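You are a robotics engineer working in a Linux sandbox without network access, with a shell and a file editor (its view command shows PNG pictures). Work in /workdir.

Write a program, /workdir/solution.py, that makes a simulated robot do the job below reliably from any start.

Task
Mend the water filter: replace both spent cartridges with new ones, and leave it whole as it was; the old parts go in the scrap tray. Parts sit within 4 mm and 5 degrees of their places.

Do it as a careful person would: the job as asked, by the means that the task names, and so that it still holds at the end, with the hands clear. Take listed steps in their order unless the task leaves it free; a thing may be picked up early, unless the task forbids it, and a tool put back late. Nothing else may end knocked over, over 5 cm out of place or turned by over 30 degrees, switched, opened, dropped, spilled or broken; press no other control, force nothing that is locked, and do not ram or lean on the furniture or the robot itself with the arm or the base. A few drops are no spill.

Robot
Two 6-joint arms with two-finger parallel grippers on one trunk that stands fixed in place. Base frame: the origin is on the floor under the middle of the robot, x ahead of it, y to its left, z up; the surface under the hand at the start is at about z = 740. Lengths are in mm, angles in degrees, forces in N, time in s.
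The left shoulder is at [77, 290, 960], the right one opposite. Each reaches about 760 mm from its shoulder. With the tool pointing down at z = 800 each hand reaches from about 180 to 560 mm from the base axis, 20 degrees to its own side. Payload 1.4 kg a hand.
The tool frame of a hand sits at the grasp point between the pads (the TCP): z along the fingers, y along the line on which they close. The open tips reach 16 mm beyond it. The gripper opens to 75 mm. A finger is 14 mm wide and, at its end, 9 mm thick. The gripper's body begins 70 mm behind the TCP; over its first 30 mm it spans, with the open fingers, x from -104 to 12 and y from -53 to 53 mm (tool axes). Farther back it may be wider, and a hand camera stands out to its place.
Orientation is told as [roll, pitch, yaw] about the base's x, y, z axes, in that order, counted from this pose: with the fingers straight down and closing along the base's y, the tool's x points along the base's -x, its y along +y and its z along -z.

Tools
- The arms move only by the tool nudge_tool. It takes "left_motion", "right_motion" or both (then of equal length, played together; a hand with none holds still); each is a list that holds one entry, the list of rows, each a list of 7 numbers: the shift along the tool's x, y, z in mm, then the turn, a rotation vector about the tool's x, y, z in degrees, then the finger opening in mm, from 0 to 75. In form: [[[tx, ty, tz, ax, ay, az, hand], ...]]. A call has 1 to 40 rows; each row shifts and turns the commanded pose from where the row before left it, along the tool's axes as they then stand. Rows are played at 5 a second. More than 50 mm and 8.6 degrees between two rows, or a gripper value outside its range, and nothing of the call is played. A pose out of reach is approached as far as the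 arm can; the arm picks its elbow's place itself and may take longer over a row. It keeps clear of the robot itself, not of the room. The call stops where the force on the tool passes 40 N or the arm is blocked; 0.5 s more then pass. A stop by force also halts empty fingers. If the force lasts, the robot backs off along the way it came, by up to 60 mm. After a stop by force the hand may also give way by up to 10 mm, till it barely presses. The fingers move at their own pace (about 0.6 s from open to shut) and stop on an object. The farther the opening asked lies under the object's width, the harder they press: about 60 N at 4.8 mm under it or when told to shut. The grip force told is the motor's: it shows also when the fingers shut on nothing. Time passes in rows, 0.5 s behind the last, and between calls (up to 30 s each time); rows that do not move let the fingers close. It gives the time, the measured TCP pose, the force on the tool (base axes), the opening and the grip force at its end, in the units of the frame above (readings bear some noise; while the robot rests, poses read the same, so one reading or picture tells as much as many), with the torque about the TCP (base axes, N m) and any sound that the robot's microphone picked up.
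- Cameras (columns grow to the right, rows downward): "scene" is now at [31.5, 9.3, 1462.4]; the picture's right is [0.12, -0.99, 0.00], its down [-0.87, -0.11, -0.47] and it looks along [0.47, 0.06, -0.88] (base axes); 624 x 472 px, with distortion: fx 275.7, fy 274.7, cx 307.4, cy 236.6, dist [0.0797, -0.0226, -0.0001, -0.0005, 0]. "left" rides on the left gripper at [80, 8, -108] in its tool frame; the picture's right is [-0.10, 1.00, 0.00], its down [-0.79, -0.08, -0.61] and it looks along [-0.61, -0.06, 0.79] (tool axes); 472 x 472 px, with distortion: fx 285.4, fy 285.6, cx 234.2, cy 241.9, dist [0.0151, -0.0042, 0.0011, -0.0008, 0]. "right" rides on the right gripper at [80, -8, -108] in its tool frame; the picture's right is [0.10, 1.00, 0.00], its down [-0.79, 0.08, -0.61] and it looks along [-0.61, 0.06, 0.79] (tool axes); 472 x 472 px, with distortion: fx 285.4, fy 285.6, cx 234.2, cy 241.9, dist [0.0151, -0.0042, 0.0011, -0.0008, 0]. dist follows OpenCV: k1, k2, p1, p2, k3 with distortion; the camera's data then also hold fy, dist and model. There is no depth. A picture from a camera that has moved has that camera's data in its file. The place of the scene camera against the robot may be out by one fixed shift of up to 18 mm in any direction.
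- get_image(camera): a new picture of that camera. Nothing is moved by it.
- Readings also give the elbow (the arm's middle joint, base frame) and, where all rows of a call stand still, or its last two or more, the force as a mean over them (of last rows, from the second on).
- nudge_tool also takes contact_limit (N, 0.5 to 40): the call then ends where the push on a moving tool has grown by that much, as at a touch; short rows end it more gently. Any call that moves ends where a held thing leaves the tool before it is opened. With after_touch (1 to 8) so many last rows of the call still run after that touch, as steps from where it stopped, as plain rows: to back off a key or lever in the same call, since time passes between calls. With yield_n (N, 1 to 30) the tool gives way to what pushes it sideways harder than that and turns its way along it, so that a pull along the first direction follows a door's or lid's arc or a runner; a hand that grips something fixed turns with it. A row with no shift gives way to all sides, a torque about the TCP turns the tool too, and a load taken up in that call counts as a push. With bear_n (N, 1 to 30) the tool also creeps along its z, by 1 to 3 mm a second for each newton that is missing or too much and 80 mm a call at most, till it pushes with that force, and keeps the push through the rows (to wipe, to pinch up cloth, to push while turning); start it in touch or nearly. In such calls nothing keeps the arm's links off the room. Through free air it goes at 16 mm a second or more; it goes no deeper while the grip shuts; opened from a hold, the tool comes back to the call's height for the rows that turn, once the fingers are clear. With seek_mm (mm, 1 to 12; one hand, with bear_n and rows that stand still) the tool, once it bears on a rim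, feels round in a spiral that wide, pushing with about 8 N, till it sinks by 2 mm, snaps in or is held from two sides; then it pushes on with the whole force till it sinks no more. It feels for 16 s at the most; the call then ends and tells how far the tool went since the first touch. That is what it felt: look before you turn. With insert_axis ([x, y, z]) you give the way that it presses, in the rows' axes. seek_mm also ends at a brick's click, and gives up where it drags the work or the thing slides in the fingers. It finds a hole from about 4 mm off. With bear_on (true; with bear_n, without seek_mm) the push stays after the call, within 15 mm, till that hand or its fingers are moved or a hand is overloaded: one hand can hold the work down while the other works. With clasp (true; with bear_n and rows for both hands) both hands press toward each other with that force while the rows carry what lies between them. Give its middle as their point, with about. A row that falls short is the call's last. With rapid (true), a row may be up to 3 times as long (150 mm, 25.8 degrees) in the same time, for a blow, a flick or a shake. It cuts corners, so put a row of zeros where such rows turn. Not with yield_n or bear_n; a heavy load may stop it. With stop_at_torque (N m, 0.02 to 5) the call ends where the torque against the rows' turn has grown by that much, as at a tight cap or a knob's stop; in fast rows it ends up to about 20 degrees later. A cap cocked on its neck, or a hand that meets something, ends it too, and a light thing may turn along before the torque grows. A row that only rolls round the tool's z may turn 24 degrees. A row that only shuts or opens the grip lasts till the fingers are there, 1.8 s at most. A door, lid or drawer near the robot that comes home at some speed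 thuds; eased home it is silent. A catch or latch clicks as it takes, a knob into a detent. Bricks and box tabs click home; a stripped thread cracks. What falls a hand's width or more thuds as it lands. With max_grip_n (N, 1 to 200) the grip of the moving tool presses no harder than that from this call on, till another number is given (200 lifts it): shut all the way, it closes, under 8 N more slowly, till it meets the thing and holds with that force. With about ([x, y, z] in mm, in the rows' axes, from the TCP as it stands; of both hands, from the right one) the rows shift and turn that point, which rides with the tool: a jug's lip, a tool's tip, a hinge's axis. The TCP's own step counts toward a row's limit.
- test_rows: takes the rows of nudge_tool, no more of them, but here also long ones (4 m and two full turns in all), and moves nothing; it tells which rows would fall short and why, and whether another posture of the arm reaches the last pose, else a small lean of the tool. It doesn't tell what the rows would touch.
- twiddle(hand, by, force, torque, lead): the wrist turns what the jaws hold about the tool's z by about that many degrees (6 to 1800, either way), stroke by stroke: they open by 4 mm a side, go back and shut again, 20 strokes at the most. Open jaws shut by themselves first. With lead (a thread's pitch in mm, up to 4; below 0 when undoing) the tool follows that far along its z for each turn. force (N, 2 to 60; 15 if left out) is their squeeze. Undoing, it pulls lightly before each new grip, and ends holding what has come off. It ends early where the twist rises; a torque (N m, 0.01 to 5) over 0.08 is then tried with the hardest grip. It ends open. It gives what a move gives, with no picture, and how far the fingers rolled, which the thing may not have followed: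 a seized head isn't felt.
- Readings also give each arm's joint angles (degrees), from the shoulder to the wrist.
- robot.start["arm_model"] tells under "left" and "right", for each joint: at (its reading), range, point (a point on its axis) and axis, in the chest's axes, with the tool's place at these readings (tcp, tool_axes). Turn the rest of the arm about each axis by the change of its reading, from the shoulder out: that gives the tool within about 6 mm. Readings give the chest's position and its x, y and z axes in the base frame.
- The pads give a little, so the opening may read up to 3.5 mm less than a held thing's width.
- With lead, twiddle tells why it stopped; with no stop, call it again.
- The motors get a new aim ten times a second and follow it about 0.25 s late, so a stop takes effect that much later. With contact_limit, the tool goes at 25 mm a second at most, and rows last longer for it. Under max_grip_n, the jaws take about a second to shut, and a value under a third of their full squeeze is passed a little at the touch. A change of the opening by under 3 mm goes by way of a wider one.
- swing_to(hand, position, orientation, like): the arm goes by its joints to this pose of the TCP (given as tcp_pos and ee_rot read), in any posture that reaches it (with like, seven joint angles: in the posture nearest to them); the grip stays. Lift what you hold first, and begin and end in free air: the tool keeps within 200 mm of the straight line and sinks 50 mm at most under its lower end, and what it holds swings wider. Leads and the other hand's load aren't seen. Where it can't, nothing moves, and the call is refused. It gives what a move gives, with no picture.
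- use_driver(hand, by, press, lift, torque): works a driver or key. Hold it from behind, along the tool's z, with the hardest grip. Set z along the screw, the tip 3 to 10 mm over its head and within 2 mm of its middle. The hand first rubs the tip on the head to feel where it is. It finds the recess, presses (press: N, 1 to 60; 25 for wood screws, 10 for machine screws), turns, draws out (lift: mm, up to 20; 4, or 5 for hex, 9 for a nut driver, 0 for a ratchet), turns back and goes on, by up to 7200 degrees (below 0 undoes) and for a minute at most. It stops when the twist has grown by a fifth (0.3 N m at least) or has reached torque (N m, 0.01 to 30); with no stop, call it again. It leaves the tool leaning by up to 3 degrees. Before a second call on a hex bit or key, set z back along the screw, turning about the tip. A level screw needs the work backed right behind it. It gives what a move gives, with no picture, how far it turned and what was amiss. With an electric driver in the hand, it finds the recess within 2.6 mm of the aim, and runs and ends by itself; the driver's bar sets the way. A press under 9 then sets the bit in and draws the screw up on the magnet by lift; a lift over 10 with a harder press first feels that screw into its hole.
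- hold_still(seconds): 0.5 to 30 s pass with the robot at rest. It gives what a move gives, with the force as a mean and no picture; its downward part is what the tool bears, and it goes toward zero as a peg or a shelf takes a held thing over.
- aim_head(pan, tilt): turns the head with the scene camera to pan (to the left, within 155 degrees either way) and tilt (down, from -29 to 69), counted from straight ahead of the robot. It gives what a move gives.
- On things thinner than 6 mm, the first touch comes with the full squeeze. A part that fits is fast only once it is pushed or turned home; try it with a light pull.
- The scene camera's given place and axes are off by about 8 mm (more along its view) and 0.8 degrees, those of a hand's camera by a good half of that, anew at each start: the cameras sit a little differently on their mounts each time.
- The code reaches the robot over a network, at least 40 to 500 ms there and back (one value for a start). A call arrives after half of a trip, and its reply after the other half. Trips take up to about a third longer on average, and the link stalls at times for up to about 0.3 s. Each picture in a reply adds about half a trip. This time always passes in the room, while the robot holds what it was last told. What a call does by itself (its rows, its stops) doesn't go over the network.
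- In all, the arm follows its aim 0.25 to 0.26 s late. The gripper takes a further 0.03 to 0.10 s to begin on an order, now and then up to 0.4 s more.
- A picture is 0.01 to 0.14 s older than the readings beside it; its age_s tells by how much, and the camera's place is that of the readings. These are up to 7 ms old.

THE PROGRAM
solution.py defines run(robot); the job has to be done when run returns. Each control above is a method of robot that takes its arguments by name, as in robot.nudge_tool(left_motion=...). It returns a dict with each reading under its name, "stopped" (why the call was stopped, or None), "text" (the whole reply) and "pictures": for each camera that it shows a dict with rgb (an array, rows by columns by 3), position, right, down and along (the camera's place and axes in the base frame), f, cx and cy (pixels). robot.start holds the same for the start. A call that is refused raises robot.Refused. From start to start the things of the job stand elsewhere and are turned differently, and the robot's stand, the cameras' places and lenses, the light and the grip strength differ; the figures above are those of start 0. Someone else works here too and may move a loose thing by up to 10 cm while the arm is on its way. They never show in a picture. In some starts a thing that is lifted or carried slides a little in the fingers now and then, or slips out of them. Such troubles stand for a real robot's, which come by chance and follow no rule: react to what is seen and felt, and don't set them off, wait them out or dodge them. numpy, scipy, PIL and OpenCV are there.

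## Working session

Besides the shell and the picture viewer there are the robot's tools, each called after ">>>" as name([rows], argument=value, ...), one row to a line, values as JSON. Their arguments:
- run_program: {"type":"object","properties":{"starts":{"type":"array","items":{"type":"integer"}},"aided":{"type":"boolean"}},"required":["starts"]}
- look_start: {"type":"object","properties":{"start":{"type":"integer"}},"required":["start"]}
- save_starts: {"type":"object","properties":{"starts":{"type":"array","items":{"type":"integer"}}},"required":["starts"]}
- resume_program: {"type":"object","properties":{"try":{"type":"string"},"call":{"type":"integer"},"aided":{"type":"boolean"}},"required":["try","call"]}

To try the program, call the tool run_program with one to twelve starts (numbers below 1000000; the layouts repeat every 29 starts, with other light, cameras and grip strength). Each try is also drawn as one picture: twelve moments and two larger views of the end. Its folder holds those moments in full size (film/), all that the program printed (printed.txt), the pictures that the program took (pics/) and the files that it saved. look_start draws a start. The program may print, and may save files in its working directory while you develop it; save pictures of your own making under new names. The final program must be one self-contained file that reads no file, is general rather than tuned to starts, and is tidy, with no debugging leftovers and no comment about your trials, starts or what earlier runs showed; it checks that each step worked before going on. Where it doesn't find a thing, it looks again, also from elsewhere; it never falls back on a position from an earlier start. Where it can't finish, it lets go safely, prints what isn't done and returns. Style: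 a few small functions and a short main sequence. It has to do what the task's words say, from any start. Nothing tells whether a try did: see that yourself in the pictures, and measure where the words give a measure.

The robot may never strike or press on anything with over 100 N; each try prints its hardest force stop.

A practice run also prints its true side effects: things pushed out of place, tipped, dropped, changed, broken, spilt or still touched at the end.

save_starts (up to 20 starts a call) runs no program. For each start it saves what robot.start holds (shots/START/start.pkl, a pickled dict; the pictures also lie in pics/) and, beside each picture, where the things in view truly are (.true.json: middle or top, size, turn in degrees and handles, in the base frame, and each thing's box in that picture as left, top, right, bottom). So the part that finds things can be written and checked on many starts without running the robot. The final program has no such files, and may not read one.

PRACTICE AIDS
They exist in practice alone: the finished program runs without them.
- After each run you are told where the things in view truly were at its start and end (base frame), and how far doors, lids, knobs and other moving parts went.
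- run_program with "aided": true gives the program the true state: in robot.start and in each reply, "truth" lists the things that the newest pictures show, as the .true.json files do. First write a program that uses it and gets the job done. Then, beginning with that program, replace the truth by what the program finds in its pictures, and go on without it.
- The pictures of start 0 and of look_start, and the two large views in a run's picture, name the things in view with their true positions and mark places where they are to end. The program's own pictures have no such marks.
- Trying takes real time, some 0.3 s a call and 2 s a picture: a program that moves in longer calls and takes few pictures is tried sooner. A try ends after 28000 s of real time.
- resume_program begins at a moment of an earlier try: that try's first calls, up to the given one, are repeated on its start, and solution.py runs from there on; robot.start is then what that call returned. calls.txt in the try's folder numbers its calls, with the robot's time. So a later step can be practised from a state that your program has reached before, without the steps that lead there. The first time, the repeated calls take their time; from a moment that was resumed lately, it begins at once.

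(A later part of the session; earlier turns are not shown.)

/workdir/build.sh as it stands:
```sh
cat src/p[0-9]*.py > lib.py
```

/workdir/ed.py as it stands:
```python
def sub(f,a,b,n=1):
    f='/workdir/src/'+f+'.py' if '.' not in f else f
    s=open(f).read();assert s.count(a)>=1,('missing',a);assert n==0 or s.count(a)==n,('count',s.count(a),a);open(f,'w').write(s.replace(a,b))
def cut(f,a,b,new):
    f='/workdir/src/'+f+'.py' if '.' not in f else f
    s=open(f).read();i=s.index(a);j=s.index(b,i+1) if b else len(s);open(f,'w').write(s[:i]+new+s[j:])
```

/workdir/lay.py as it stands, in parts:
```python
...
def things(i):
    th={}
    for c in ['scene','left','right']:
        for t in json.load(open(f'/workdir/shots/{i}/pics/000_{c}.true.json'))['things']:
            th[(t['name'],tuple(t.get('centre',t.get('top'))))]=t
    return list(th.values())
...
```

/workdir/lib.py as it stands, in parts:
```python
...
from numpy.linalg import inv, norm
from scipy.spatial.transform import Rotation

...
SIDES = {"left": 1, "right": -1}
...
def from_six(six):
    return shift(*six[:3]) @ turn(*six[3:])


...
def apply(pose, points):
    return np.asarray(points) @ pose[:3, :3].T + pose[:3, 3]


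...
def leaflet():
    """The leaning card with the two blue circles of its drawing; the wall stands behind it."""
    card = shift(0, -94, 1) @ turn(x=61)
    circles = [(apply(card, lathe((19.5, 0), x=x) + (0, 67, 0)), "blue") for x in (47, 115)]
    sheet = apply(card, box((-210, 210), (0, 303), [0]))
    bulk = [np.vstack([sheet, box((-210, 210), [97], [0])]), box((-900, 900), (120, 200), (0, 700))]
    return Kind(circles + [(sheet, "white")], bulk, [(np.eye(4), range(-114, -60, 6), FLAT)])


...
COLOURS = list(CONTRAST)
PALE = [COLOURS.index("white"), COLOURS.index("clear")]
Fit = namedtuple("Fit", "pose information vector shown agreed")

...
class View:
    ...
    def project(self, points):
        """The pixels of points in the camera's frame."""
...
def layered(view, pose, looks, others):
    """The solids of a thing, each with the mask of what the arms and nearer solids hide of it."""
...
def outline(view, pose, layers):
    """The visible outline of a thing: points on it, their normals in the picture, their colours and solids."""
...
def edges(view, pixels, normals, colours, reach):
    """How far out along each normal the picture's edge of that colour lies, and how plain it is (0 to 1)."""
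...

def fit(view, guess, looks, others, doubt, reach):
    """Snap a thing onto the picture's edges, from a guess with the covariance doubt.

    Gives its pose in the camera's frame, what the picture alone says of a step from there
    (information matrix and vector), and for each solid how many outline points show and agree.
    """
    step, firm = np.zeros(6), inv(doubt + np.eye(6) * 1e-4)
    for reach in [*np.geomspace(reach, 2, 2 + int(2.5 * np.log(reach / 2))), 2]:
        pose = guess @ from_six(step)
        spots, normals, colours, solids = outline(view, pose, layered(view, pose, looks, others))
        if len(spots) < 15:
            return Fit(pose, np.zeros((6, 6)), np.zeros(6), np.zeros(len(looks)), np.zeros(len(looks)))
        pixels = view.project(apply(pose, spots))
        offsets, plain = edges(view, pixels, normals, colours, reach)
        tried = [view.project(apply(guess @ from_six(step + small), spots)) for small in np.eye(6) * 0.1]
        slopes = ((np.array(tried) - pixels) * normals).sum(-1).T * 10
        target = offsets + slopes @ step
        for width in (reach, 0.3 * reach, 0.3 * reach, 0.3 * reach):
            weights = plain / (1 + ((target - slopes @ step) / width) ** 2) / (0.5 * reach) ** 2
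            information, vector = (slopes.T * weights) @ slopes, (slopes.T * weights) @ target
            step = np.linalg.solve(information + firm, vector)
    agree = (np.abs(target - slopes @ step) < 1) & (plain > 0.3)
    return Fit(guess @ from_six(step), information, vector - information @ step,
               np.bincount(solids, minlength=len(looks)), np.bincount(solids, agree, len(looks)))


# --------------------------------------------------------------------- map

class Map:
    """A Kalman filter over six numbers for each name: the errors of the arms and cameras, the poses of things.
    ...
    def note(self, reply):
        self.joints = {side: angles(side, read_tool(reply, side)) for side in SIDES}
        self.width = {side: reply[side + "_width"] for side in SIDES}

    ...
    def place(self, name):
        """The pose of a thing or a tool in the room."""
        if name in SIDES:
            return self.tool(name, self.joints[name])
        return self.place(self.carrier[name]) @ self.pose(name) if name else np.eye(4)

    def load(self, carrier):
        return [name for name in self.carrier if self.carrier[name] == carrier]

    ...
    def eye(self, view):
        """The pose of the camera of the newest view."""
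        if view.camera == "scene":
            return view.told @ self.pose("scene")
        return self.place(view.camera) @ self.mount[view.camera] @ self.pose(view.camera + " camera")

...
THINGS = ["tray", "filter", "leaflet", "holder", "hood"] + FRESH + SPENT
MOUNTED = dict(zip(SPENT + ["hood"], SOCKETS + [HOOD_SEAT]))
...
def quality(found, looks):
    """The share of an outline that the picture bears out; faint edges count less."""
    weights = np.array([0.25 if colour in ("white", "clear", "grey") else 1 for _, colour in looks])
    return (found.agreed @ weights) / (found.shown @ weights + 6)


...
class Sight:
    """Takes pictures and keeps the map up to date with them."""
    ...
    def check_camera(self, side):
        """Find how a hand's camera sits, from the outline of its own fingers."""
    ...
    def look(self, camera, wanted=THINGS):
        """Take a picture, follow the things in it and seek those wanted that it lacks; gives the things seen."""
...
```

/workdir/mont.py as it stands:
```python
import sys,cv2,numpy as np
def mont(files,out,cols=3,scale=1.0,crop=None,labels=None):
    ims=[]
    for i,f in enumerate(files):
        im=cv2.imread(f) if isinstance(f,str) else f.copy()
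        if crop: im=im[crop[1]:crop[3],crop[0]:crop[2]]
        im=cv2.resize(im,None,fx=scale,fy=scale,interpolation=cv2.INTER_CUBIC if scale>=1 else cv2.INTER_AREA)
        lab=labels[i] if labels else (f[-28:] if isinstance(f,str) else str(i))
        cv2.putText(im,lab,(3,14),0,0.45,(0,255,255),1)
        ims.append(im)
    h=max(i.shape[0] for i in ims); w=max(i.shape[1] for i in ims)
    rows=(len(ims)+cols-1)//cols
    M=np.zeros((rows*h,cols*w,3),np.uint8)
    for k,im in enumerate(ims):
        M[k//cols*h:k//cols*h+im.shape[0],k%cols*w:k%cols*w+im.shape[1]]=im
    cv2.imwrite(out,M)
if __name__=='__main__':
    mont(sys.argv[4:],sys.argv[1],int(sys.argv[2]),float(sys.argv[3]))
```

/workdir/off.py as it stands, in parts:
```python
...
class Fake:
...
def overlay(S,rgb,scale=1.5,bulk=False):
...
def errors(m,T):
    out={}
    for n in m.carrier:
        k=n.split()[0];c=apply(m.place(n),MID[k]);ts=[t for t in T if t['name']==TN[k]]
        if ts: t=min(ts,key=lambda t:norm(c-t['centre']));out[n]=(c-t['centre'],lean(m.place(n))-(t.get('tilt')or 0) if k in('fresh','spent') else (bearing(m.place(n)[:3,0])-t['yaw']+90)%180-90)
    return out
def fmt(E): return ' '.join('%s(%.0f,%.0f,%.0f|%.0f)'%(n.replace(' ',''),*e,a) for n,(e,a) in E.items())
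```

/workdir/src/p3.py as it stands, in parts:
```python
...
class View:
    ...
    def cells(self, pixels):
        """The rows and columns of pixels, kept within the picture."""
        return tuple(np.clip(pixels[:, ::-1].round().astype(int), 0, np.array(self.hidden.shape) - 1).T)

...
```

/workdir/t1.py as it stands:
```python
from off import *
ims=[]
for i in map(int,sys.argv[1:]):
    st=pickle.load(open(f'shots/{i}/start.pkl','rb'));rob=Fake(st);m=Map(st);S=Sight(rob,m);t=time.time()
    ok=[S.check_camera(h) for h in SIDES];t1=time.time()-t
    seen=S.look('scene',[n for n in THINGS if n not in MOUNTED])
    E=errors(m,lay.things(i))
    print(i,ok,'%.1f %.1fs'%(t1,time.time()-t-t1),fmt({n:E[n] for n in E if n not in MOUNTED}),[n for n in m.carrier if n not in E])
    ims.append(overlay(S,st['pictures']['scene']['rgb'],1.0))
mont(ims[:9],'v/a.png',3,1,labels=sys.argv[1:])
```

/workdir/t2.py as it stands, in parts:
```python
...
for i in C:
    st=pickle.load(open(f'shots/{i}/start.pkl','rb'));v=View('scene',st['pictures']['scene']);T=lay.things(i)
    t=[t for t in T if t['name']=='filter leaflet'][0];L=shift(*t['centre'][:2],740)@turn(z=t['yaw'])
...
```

View /workdir/v/a.png

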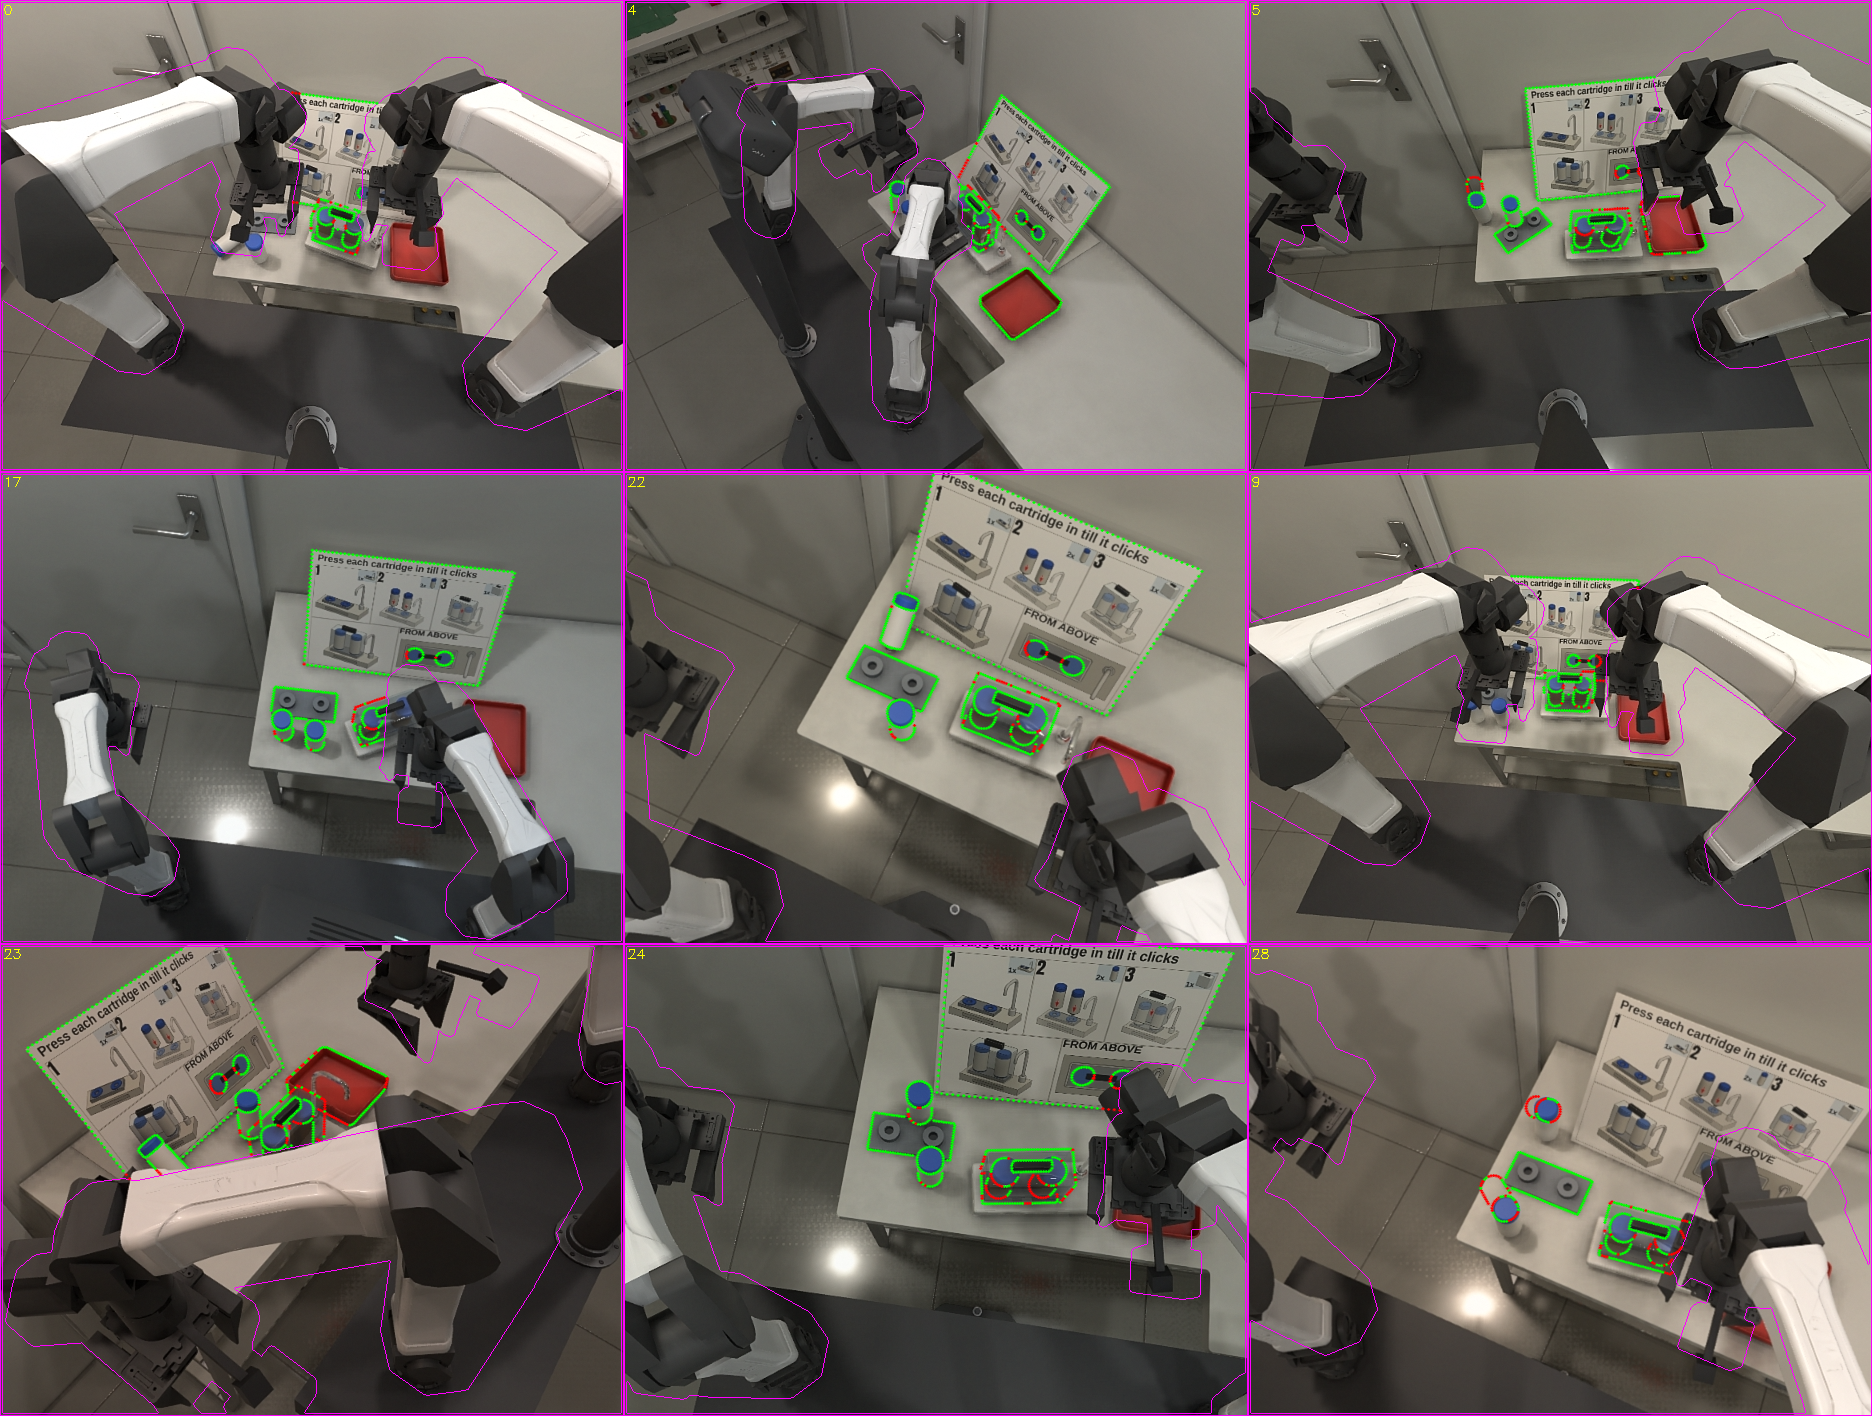

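```bash
cd /workdir && python - <<'E'
from ed import *
cut('p3','def fit(view',None,'''def fit(view, guess, looks, others, doubt, reach):
    """Snap a thing onto the picture's edges, from a guess with the covariance doubt.

    Gives its pose in the camera's frame, what the picture alone says of a step from there
    (information matrix and vector), and for each solid how many outline points show and agree.
    The seventh number of the step is how far blur moves the edges of dark solids.
    """
    step, firm = np.zeros(7), block_diag(inv(doubt + np.eye(6) * 1e-4), 1 / BLUR ** 2)
    for reach in [*np.geomspace(reach, 2, 2 + int(2.5 * np.log(reach / 2))), 2]:
        pose = guess @ from_six(step[:6])
        spots, normals, colours, solids = outline(view, pose, layered(view, pose, looks, others))
        if len(spots) < 15:
            return Fit(pose, np.zeros((6, 6)), np.zeros(6), np.zeros(len(looks)), np.zeros(len(looks)))
        pixels = view.project(apply(pose, spots))
        offsets, plain = edges(view, pixels, normals, colours, reach)
        tried = [view.project(apply(guess @ from_six(step[:6] + small), spots)) for small in np.eye(6) * 0.1]
        slopes = np.c_[((np.array(tried) - pixels) * normals).sum(-1).T * 10, ~np.isin(colours, PALE)]
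        target = offsets + slopes[:, :6] @ step[:6]
        for width in (reach, 0.3 * reach, 0.3 * reach, 0.3 * reach):
            weights = plain / (1 + ((target - slopes @ step) / width) ** 2) / (0.5 * reach) ** 2
            matrix = (slopes.T * weights) @ slopes + firm
            step = np.linalg.solve(matrix, (slopes.T * weights) @ target)
    agree = (np.abs(target - slopes @ step) < 1) & (plain > 0.3)
    view.bias = step[6]
    return Fit(guess @ from_six(step[:6]), inv(inv(matrix)[:6, :6]) - firm[:6, :6], firm[:6, :6] @ step[:6] * -1,
               np.bincount(solids, minlength=len(looks)), np.bincount(solids, agree, len(looks)))

''')
sub('p3','firm[:6, :6] @ step[:6] * -1','firm[:6, :6] @ step[:6]')
sub('p3','Fit = namedtuple','BLUR = 0.4\nFit = namedtuple')
sub('p1','from scipy.spatial','from scipy.linalg import block_diag\nfrom scipy.spatial')
sub('p2','for x in (47, 115)','for x in (48.5, 116.5)')
E
cat > t3.py <<'E'
from off import *
import lib
V='-v' in sys.argv
def log(s,view,name,how,f,looks):
    if V and f.shown.sum() and (how=='follow' or quality(f,looks)>.5): print('     ',name,how,'%.2f'%quality(f,looks),f.agreed.astype(int),f.shown,'b%.2f'%getattr(view,'bias',0))
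Sight.log=log
for i in [int(a) for a in sys.argv[1:] if a!='-v']:
    L=pickle.load(open(f'runs/014_start{i}/log.pkl','rb'));st=L[0][2];rob=Fake(st);m=Map(st);S=Sight(rob,m);T=lay.things(i)
    ok=[S.check_camera(h) for h in SIDES];W=[n for n in THINGS if n not in MOUNTED]
    S.look('scene',W);ims=[]
    sh=lambda s:''.join(n[0]+n[-1]+' ' for n in s if n not in MOUNTED)
    out=[sh(m.carrier)]
    for n,k,r in L[1:]:
        if n!='get_image': m.note(r);continue
        rob.pics=r['pictures'];c=k['camera'];seen=S.look(c,W);out.append(sh(seen));ims.append(overlay(S,r['pictures'][c]['rgb'],1))
        if V: E=errors(m,T);print(c,seen,fmt({n:E[n] for n in E if n not in MOUNTED}))
    E=errors(m,T);print(i,ok,'|'.join(out));print('   ',fmt({n:E[n] for n in E if n not in MOUNTED}),flush=True)
    mont(ims,f'v/s{i}.png',5,.8)
E
sh build.sh && python t1.py 5 17 22 24 28; (python t3.py 0 1 2 3 5 7 > /tmp/o1 &  python t3.py 18 20 21 22 23 25 > /tmp/o2; wait; cat /tmp/o1 /tmp/o2)
```

```text
5 [True, True] 1.6 9.6s tray(9,-12,0|0) filter(13,-9,-0|0) leaflet(11,-8,-0|1) holder(8,-8,0|1) fresh1(13,-7,-8|1) fresh2(8,-7,0|1) []
17 [True, True] 1.6 8.2s filter(1,-18,-0|-1) leaflet(-3,-22,0|-0) holder(-2,-21,0|-0) fresh1(-2,-20,-0|1) fresh2(-1,-20,-1|1) []
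22 [True, True] 1.4 7.7s filter(-2,9,-0|0) holder(-7,11,-0|0) fresh1(-5,11,-3|1) fresh2(-7,11,-3|1) ['leaflet']
24 [True, True] 1.6 9.9s filter(20,-2,-0|0) leaflet(24,-9,-0|0) holder(21,-3,0|0) fresh1(20,-2,-3|1) fresh2(22,-2,-3|1) []
28 [True, True] 1.6 10.3s filter(-21,5,-0|-0) holder(-25,5,0|0) fresh1(-24,7,-3|1) fresh2(-22,7,-5|1) []
0 [True, True] fr lt |f1 f2 |lt |fr lt f2 ty hr |fr lt hr f1 f2 |ty |ty fr lt |ty fr lt |ty fr lt f1 f2 |ty fr lt hr 
    filter(10,-2,-1|-0) leaflet(6,-1,2|0) fresh1(6,-0,1|0) fresh2(6,0,0|0) tray(5,-2,-1|-0) holder(5,0,0|-1)
1 [True, True] fr |fr lt f1 |fr lt f1 hr |fr hr f1 ty lt f2 |ty fr lt hr f1 |ty |ty fr |ty fr lt |ty fr hr |ty fr lt hr 
    filter(4,-10,1|-1) fresh1(2,-5,1|0) holder(-213,-467,0|23) tray(-5,-10,0|-1) fresh2(-8,-6,10|3)
2 [True, True] fr hr f1 |fr hr f1 lt f2 |lt hr f1 f2 |fr lt hr f1 f2 ty |fr hr f1 f2 lt |ty |ty fr lt hr |ty fr lt |ty fr lt |ty fr lt 
    filter(5,-4,-1|-1) holder(-184,-465,0|-2) fresh1(2,-6,2|0) leaflet(1,-6,2|-0) fresh2(2,-6,2|0) tray(-1,-7,0|-0)
3 [True, True] fr f1 |fr f1 lt |fr lt f1 hr |fr lt hr f1 |fr lt hr f1 |ty lt |ty lt fr |ty fr lt |fr lt ty f1 |ty fr lt f1 
    filter(34,-7,-2|-0) fresh1(31,-6,-3|1) tray(25,-7,-0|-1)
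5 [True, True] ty fr lt hr f1 f2 |f1 hr |lt f1 f2 |ty fr lt f1 f2 hr |hr f1 f2 |ty lt |ty fr lt |ty fr lt hr |fr lt hr f1 f2 |ty fr lt hr f1 f2 
    tray(11,3,0|1) filter(13,4,-3|1) leaflet(9,8,2|1) holder(4,6,0|1) fresh1(3,6,-0|1) fresh2(1,7,0|0)
7 [True, True] fr lt f1 |fr lt f1 f2 |fr lt f1 f2 hr |fr lt hr f1 f2 |fr hr f1 f2 lt ||fr lt f1 ty |ty fr lt f1 |ty fr lt f1 |ty fr lt hr f1 
    filter(7,2,-1|1) leaflet(3,5,2|1) fresh1(2,5,-0|0) fresh2(-0,4,0|1) holder(0,5,-0|1) tray(4,1,0|1)
18 [True, True] ty fr hr f1 |fr hr f1 |fr f1 |ty hr fr lt f1 f2 |hr f2 lt |ty |ty fr lt |ty fr lt |ty fr lt f1 hr f2 |ty fr lt f2 
    tray(-2,-4,-2|-0) filter(4,-2,-1|-0) holder(-1,0,0|0) fresh1(-3,-6,7|1) leaflet(4,-4,1|-2) fresh2(-4,-4,7|1)
20 [True, True] ty fr lt f1 |fr lt f1 |lt f1 |ty fr lt f1 hr f2 |fr lt hr f1 |ty |ty fr lt |fr lt |ty fr lt hr f2 |ty fr lt 
    tray(1,-1,0|0) filter(5,-1,-1|-0) leaflet(3,0,1|-1) fresh1(-2,3,3|1) holder(-0,2,0|-0) fresh2(-1,1,-1|0)
21 [True, True] fr lt |fr lt f1 |fr lt f1 hr |fr lt hr f1 |fr lt hr f1 |ty |ty fr lt |ty fr lt |ty fr lt |ty fr lt hr 
    filter(1,1,-2|-1) leaflet(-4,-3,3|-0) fresh1(-3,0,0|1) holder(-1,-1,-0|-0) tray(-4,-2,-1|-0)
22 [True, True] fr lt hr f1 f2 |f1 f2 fr hr |lt hr f1 f2 ty fr |ty fr lt hr f1 |ty fr lt hr f1 f2 ||ty |ty fr lt |ty fr lt hr |ty fr lt hr 
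    filter(-5,-0,-1|-0) holder(-214,-463,-0|-0) fresh1(-10,1,-0|1) fresh2(-9,0,-1|-1) tray(-11,-1,0|-0)
23 [True, True] ty fr lt f1 f2 |fr lt f2 hr |fr lt hr f1 f2 |ty fr lt hr f2 |ty fr lt hr f1 f2 ||ty fr f1 |ty fr lt f1 f2 |ty fr lt f1 |ty fr lt f1 
    tray(-11,-0,-1|-0) filter(-5,-0,-1|-1) fresh1(-10,-1,-0|0) fresh2(-10,-1,-0|0) holder(-7,-0,-0|-1)
25 [True, True] fr lt f1 f2 |fr lt f2 hr |lt hr |fr lt hr f1 ty |fr lt hr f1 f2 |ty |ty fr lt f1 |ty fr lt f1 |ty fr lt f1 f2 |ty fr lt hr f1 
    filter(10,3,-2|1) leaflet(5,5,2|1) fresh1(6,3,-1|0) fresh2(1,3,1|0) holder(3,4,0|0) tray(6,1,0|0)
```

```bash
cd /workdir && python t3.py -v 3 | cut -c1-170 | head -60; python t3.py -v 1 | grep -E "holder s"; python mont.py v/a.png 1 1 v/s3.png v/s21.png
```

```text
      filter search 0.35 0.85 [11 13 12 13 22 21  0  0 14] [13 13 15 13 23 28  0  0 15] b-0.02
      fresh 1 search 0.74 0.78 [20 12] [20 14] b0.00
      fresh 2 search 0.67 0.64 [ 5 27] [ 5 29] b-0.12
      fresh 2 search 0.70 0.59 [11 17] [15 20] b-0.12
      filter follow 0.86 [ 0  0 13 31  0 31  0  0 28] [ 0  0 13 31  0 34  0  3 28] b0.33
      fresh 1 follow 0.86 [38 37] [39 39] b-0.04
      leaflet search 0.98 0.73 [19  0 21] [22  0 21] b-0.19
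left ['spent 1', 'spent 2', 'hood', 'filter', 'fresh 1', 'leaflet'] filter(15,-12,-0|1) fresh1(11,-9,0|2)
      filter follow 0.86 [ 0  0 21 35  0 33  0  0 31] [ 0  0 21 35  0 40  0  4 32] b0.32
      leaflet follow 0.82 [20 19 79] [23 22 82] b-0.04
      fresh 1 follow 0.89 [58 41] [58 52] b0.00
      holder search 0.69 0.81 [102] [102] b0.03
left ['spent 1', 'spent 2', 'hood', 'filter', 'leaflet', 'fresh 1', 'holder'] filter(19,-7,-0|2) fresh1(12,-3,1|1)
      filter follow 0.86 [14 18 37 36 34 61  0  0 44] [20 23 39 37 34 84  0  0 46] b0.31
      leaflet follow 0.79 [18 16 47] [20 18 57] b-0.01
      holder follow 0.80 [95] [95] b0.03
      fresh 1 follow 0.86 [47 32] [48 39] b-0.06
left ['spent 1', 'spent 2', 'hood', 'filter', 'leaflet', 'holder', 'fresh 1'] filter(22,-5,-1|1) fresh1(16,-1,2|1)
      filter follow 0.85 [36 37 46 48 71 37  0  0 83] [ 46  52  48  48  71 100   0   0  83] b0.07
      leaflet follow 0.74 [28  0 34] [32  0 44] b0.18
      holder follow 0.76 [78] [78] b0.17
      fresh 1 follow 0.81 [43 30] [46 40] b0.05
left ['spent 1', 'spent 2', 'hood', 'filter', 'leaflet', 'holder', 'fresh 1'] filter(22,-3,0|1) fresh1(17,-1,1|0)
      leaflet follow 0.16 [ 0  0 19] [ 0 18 20] b0.00
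      tray search 0.77 0.85 [79] [87] b1.00
      leaflet search 0.71 0.76 [ 0 19 14] [ 0 20 14] b-0.11
right ['tray', 'leaflet'] filter(14,-5,0|-0) fresh1(10,-3,1|1) tray(15,4,1|87)
      tray follow 0.57 [87] [147] b0.40
      filter follow 0.16 [ 4  0  1  1 19 17  0  0 19] [45 44 14 41 36 38  0  0 57] b-0.25
      leaflet follow 0.62 [ 9 23 27] [22 25 38] b-0.36
      filter search 0.31 0.60 [34 20  8 46 28 10  0  0 29] [44 42 29 46 47 53  0  0 56] b-0.67
right ['tray', 'leaflet', 'spent 1', 'spent 2', 'hood', 'filter'] filter(23,-22,-1|-2) fresh1(8,-0,1|1) tray(17,6,2|89)
      tray follow 0.50 [46] [86] b0.01
      filter follow 0.67 [55 27 19 32 55 26  0  0 61] [60 59 33 53 57 97  1  1 78] b-0.47
      leaflet follow 0.75 [27 20 76] [30 32 79] b-0.31
      tray search 0.55 0.93 [74] [74] b-1.23
      filter search 0.50 0.80 [57 40 23 48 54 44  0  0 71] [60 56 32 57 56 93  0  3 77] b-0.35
      leaflet search 0.92 0.81 [27 25 77] [30 32 79] b0.01
right ['tray', 'spent 1', 'spent 2', 'hood', 'filter', 'leaflet'] filter(32,-6,-1|-1) fresh1(9,-2,2|1) tray(18,-6,-0|-2)
      tray follow 0.19 [10] [46] b0.01
      filter follow 0.85 [25 41 22 35 44 39  0  0 55] [31 41 29 38 47 65  0  0 61] b0.02
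      leaflet follow 0.74 [32  4 28] [36  9 29] b-0.09
      holder follow 0.09 [5] [33] b0.01
      fresh 1 follow 0.09 [3 5] [33 33] b-0.01
      tray search 0.49 0.81 [38] [41] b-0.16
      holder search 0.33 0.53 [63] [96] b0.01
      holder search 0.38 0.53 [63] [96] b0.01
      fresh 1 search 0.84 0.84 [31 30] [32 32] b-0.04
right ['spent 1', 'spent 2', 'hood', 'filter', 'leaflet', 'tray', 'fresh 1'] filter(34,-7,-2|-0) fresh1(31,-8,-1|0) tray(25,-7,-1|-1)
      tray follow 0.80 [106] [127] b-0.25
      filter follow 0.88 [30 41 39 42 56 80  0  0 66] [ 37  41  45  42  61 111   0   0  69] b0.05
      leaflet follow 0.77 [19 23 44] [26 25 46] b-0.31
      holder follow 0.28 [30] [84] b0.00
      fresh 1 follow 0.87 [57 39] [59 48] b0.07
right ['tray', 'spent 1', 'spent 2', 'hood', 'filter', 'leaflet', 'fresh 1'] filter(34,-7,-2|-0) fresh1(31,-6,-3|1) tray(25,-7,-0|-1)
3 [True, True] fr f1 |fr f1 lt |fr lt f1 hr |fr lt hr f1 |fr lt hr f1 |ty lt |ty lt fr |ty fr lt |fr lt ty f1 |ty fr lt f1 
    filter(34,-7,-2|-0) fresh1(31,-6,-3|1) tray(25,-7,-0|-1)
      holder search 0.42 0.78 [108] [114] b-0.05
      holder search 0.30 0.64 [68] [82] b-0.01
```

View /workdir/v/a.png

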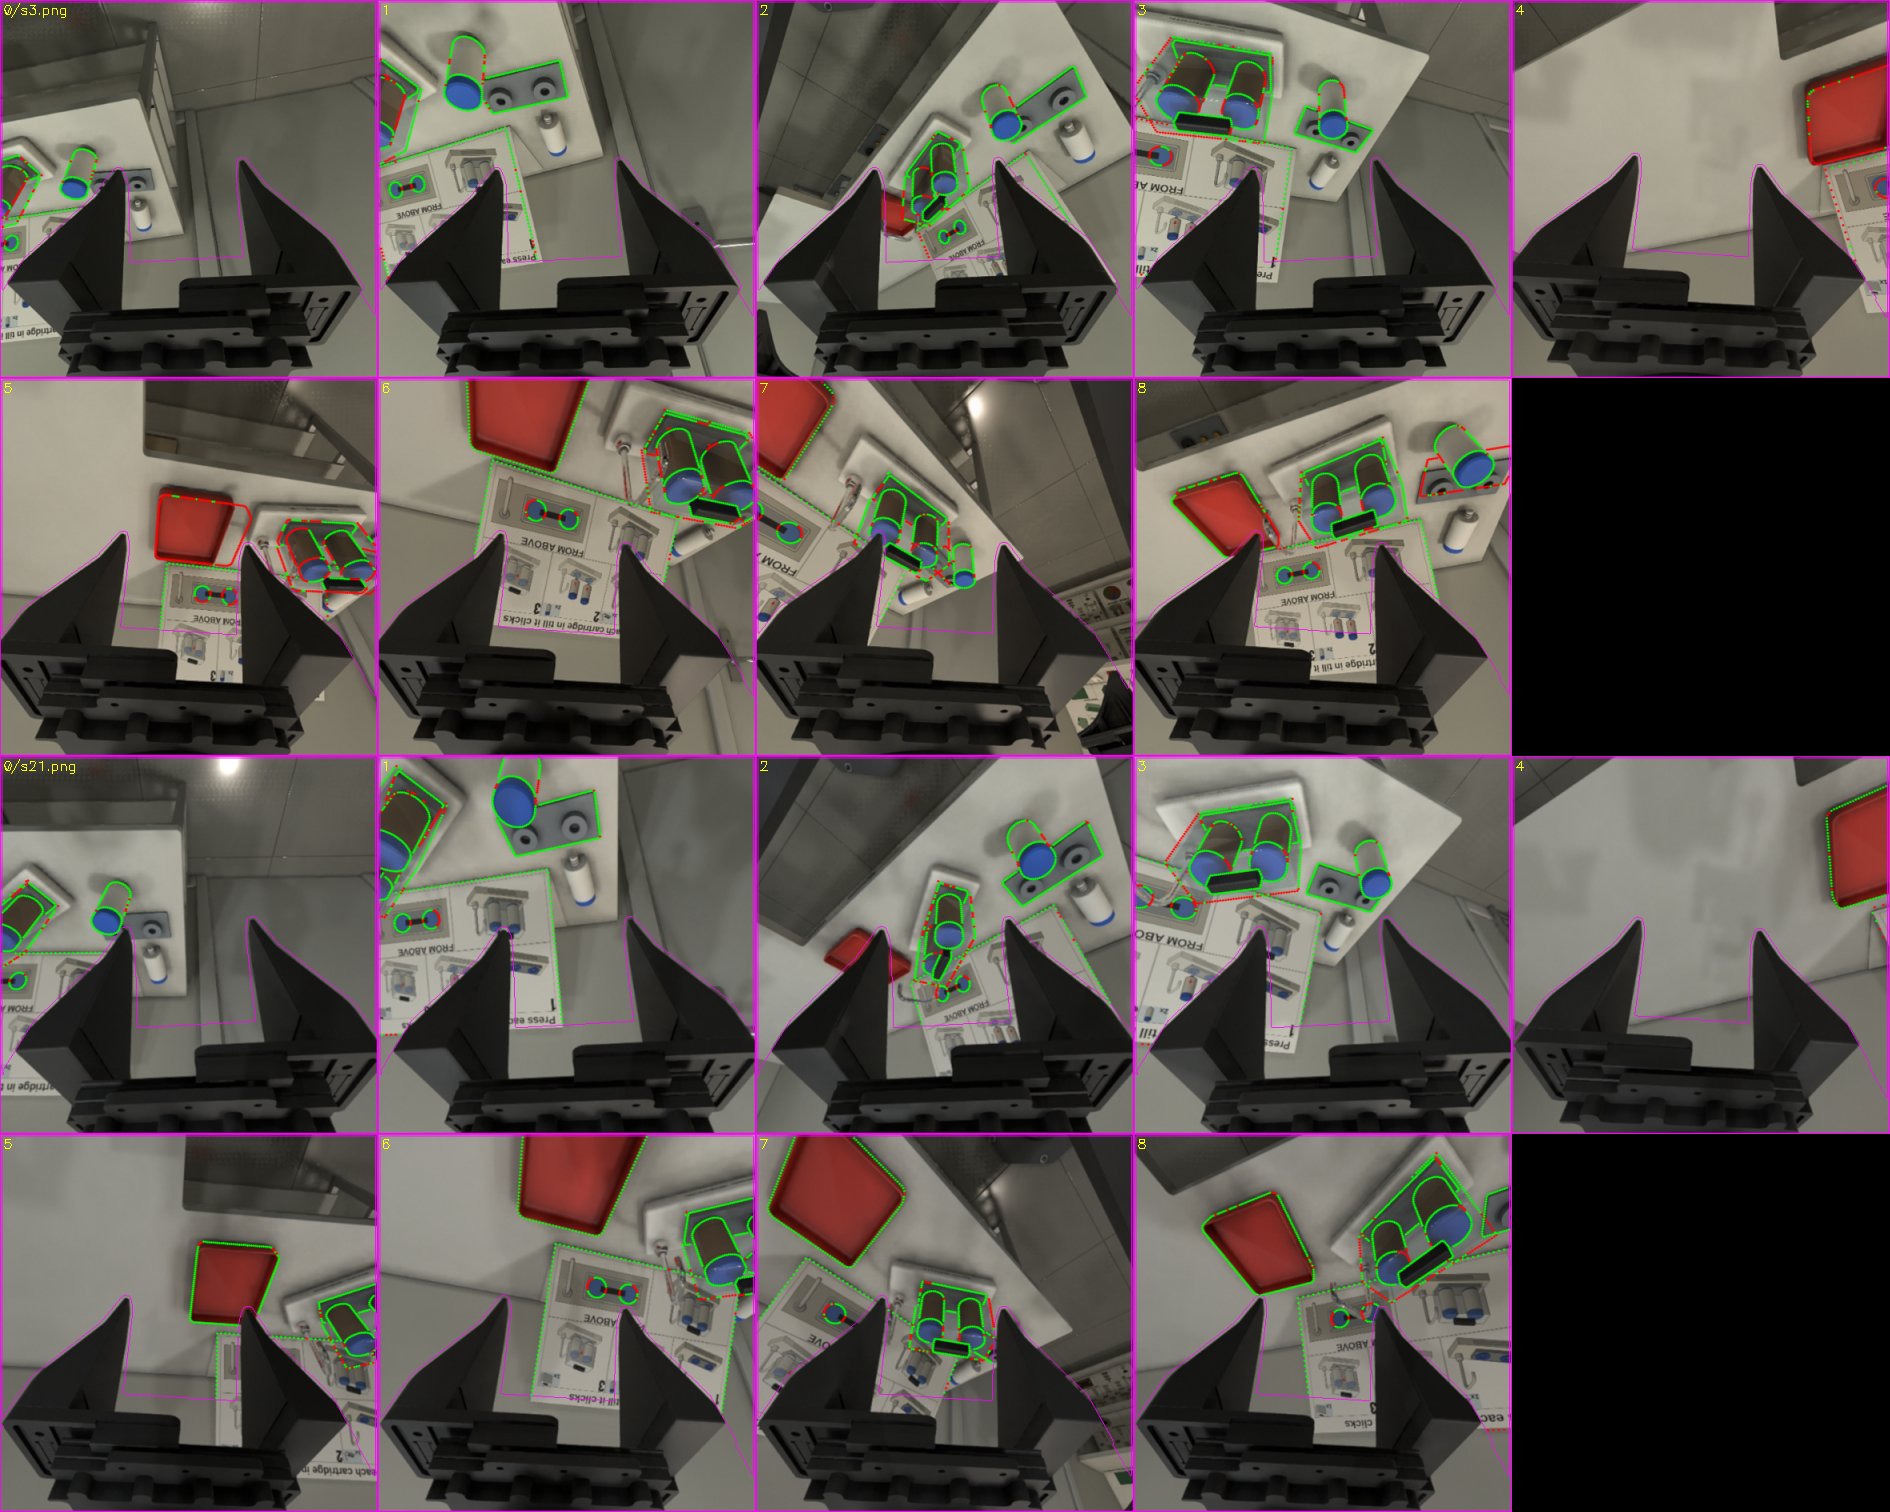

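```bash
cd /workdir && cat > t4.py <<'E'
from off import *
for i in (4,5,17,22,24,28,1,2,18):
    st=pickle.load(open(f'shots/{i}/start.pkl','rb'));m=Map(st);S=Sight(Fake(st),m);S.look('scene',['holder','filter']);v,eye=S.views[-1]
    o=[]
    for n,P in(('holder',[(0,y,5) for y in(-25,0,25)]+[(x,y,5) for x in(-66,66) for y in(-25,25)]),('filter',[(0,-20,40),(0,0,40)])):
        if n in m.carrier:
            c=v.image[v.cells(v.project(apply(eye@m.place(n),P)))];l=np.log(c+.03);o+=[n,'%.2f %.2f'%(np.median(c.mean(1)),np.median(l[:,2]-l[:,0]))]
    l=np.log(v.image+.03);d=(l[...,2]-l[...,0]);g=v.masks[COLOURS.index('grey')]
    print(i,*o,'grey px b-r pct',np.percentile(d[g],[50,90,99]).round(2).tolist())
E
python t4.py
```

```text
4 filter 0.45 0.05 grey px b-r pct [-0.04, 0.05, 0.13]
5 holder 0.78 0.12 filter 0.47 0.12 grey px b-r pct [0.0, 0.1, 0.13]
17 holder 0.73 0.11 filter 0.47 0.10 grey px b-r pct [-0.02, 0.06, 0.13]
22 holder 0.67 0.11 filter 0.40 0.07 grey px b-r pct [-0.02, 0.06, 0.11]
24 holder 0.64 0.12 filter 0.40 0.10 grey px b-r pct [0.0, 0.09, 0.12]
28 holder 0.69 0.10 filter 0.42 0.07 grey px b-r pct [-0.02, 0.04, 0.1]
1 filter 0.51 0.07 grey px b-r pct [-0.02, 0.08, 0.1]
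2 holder 0.74 0.13 filter 0.43 0.14 grey px b-r pct [0.02, 0.11, 0.14]
18 holder 0.73 0.08 filter 0.47 0.08 grey px b-r pct [-0.02, 0.08, 0.12]
```

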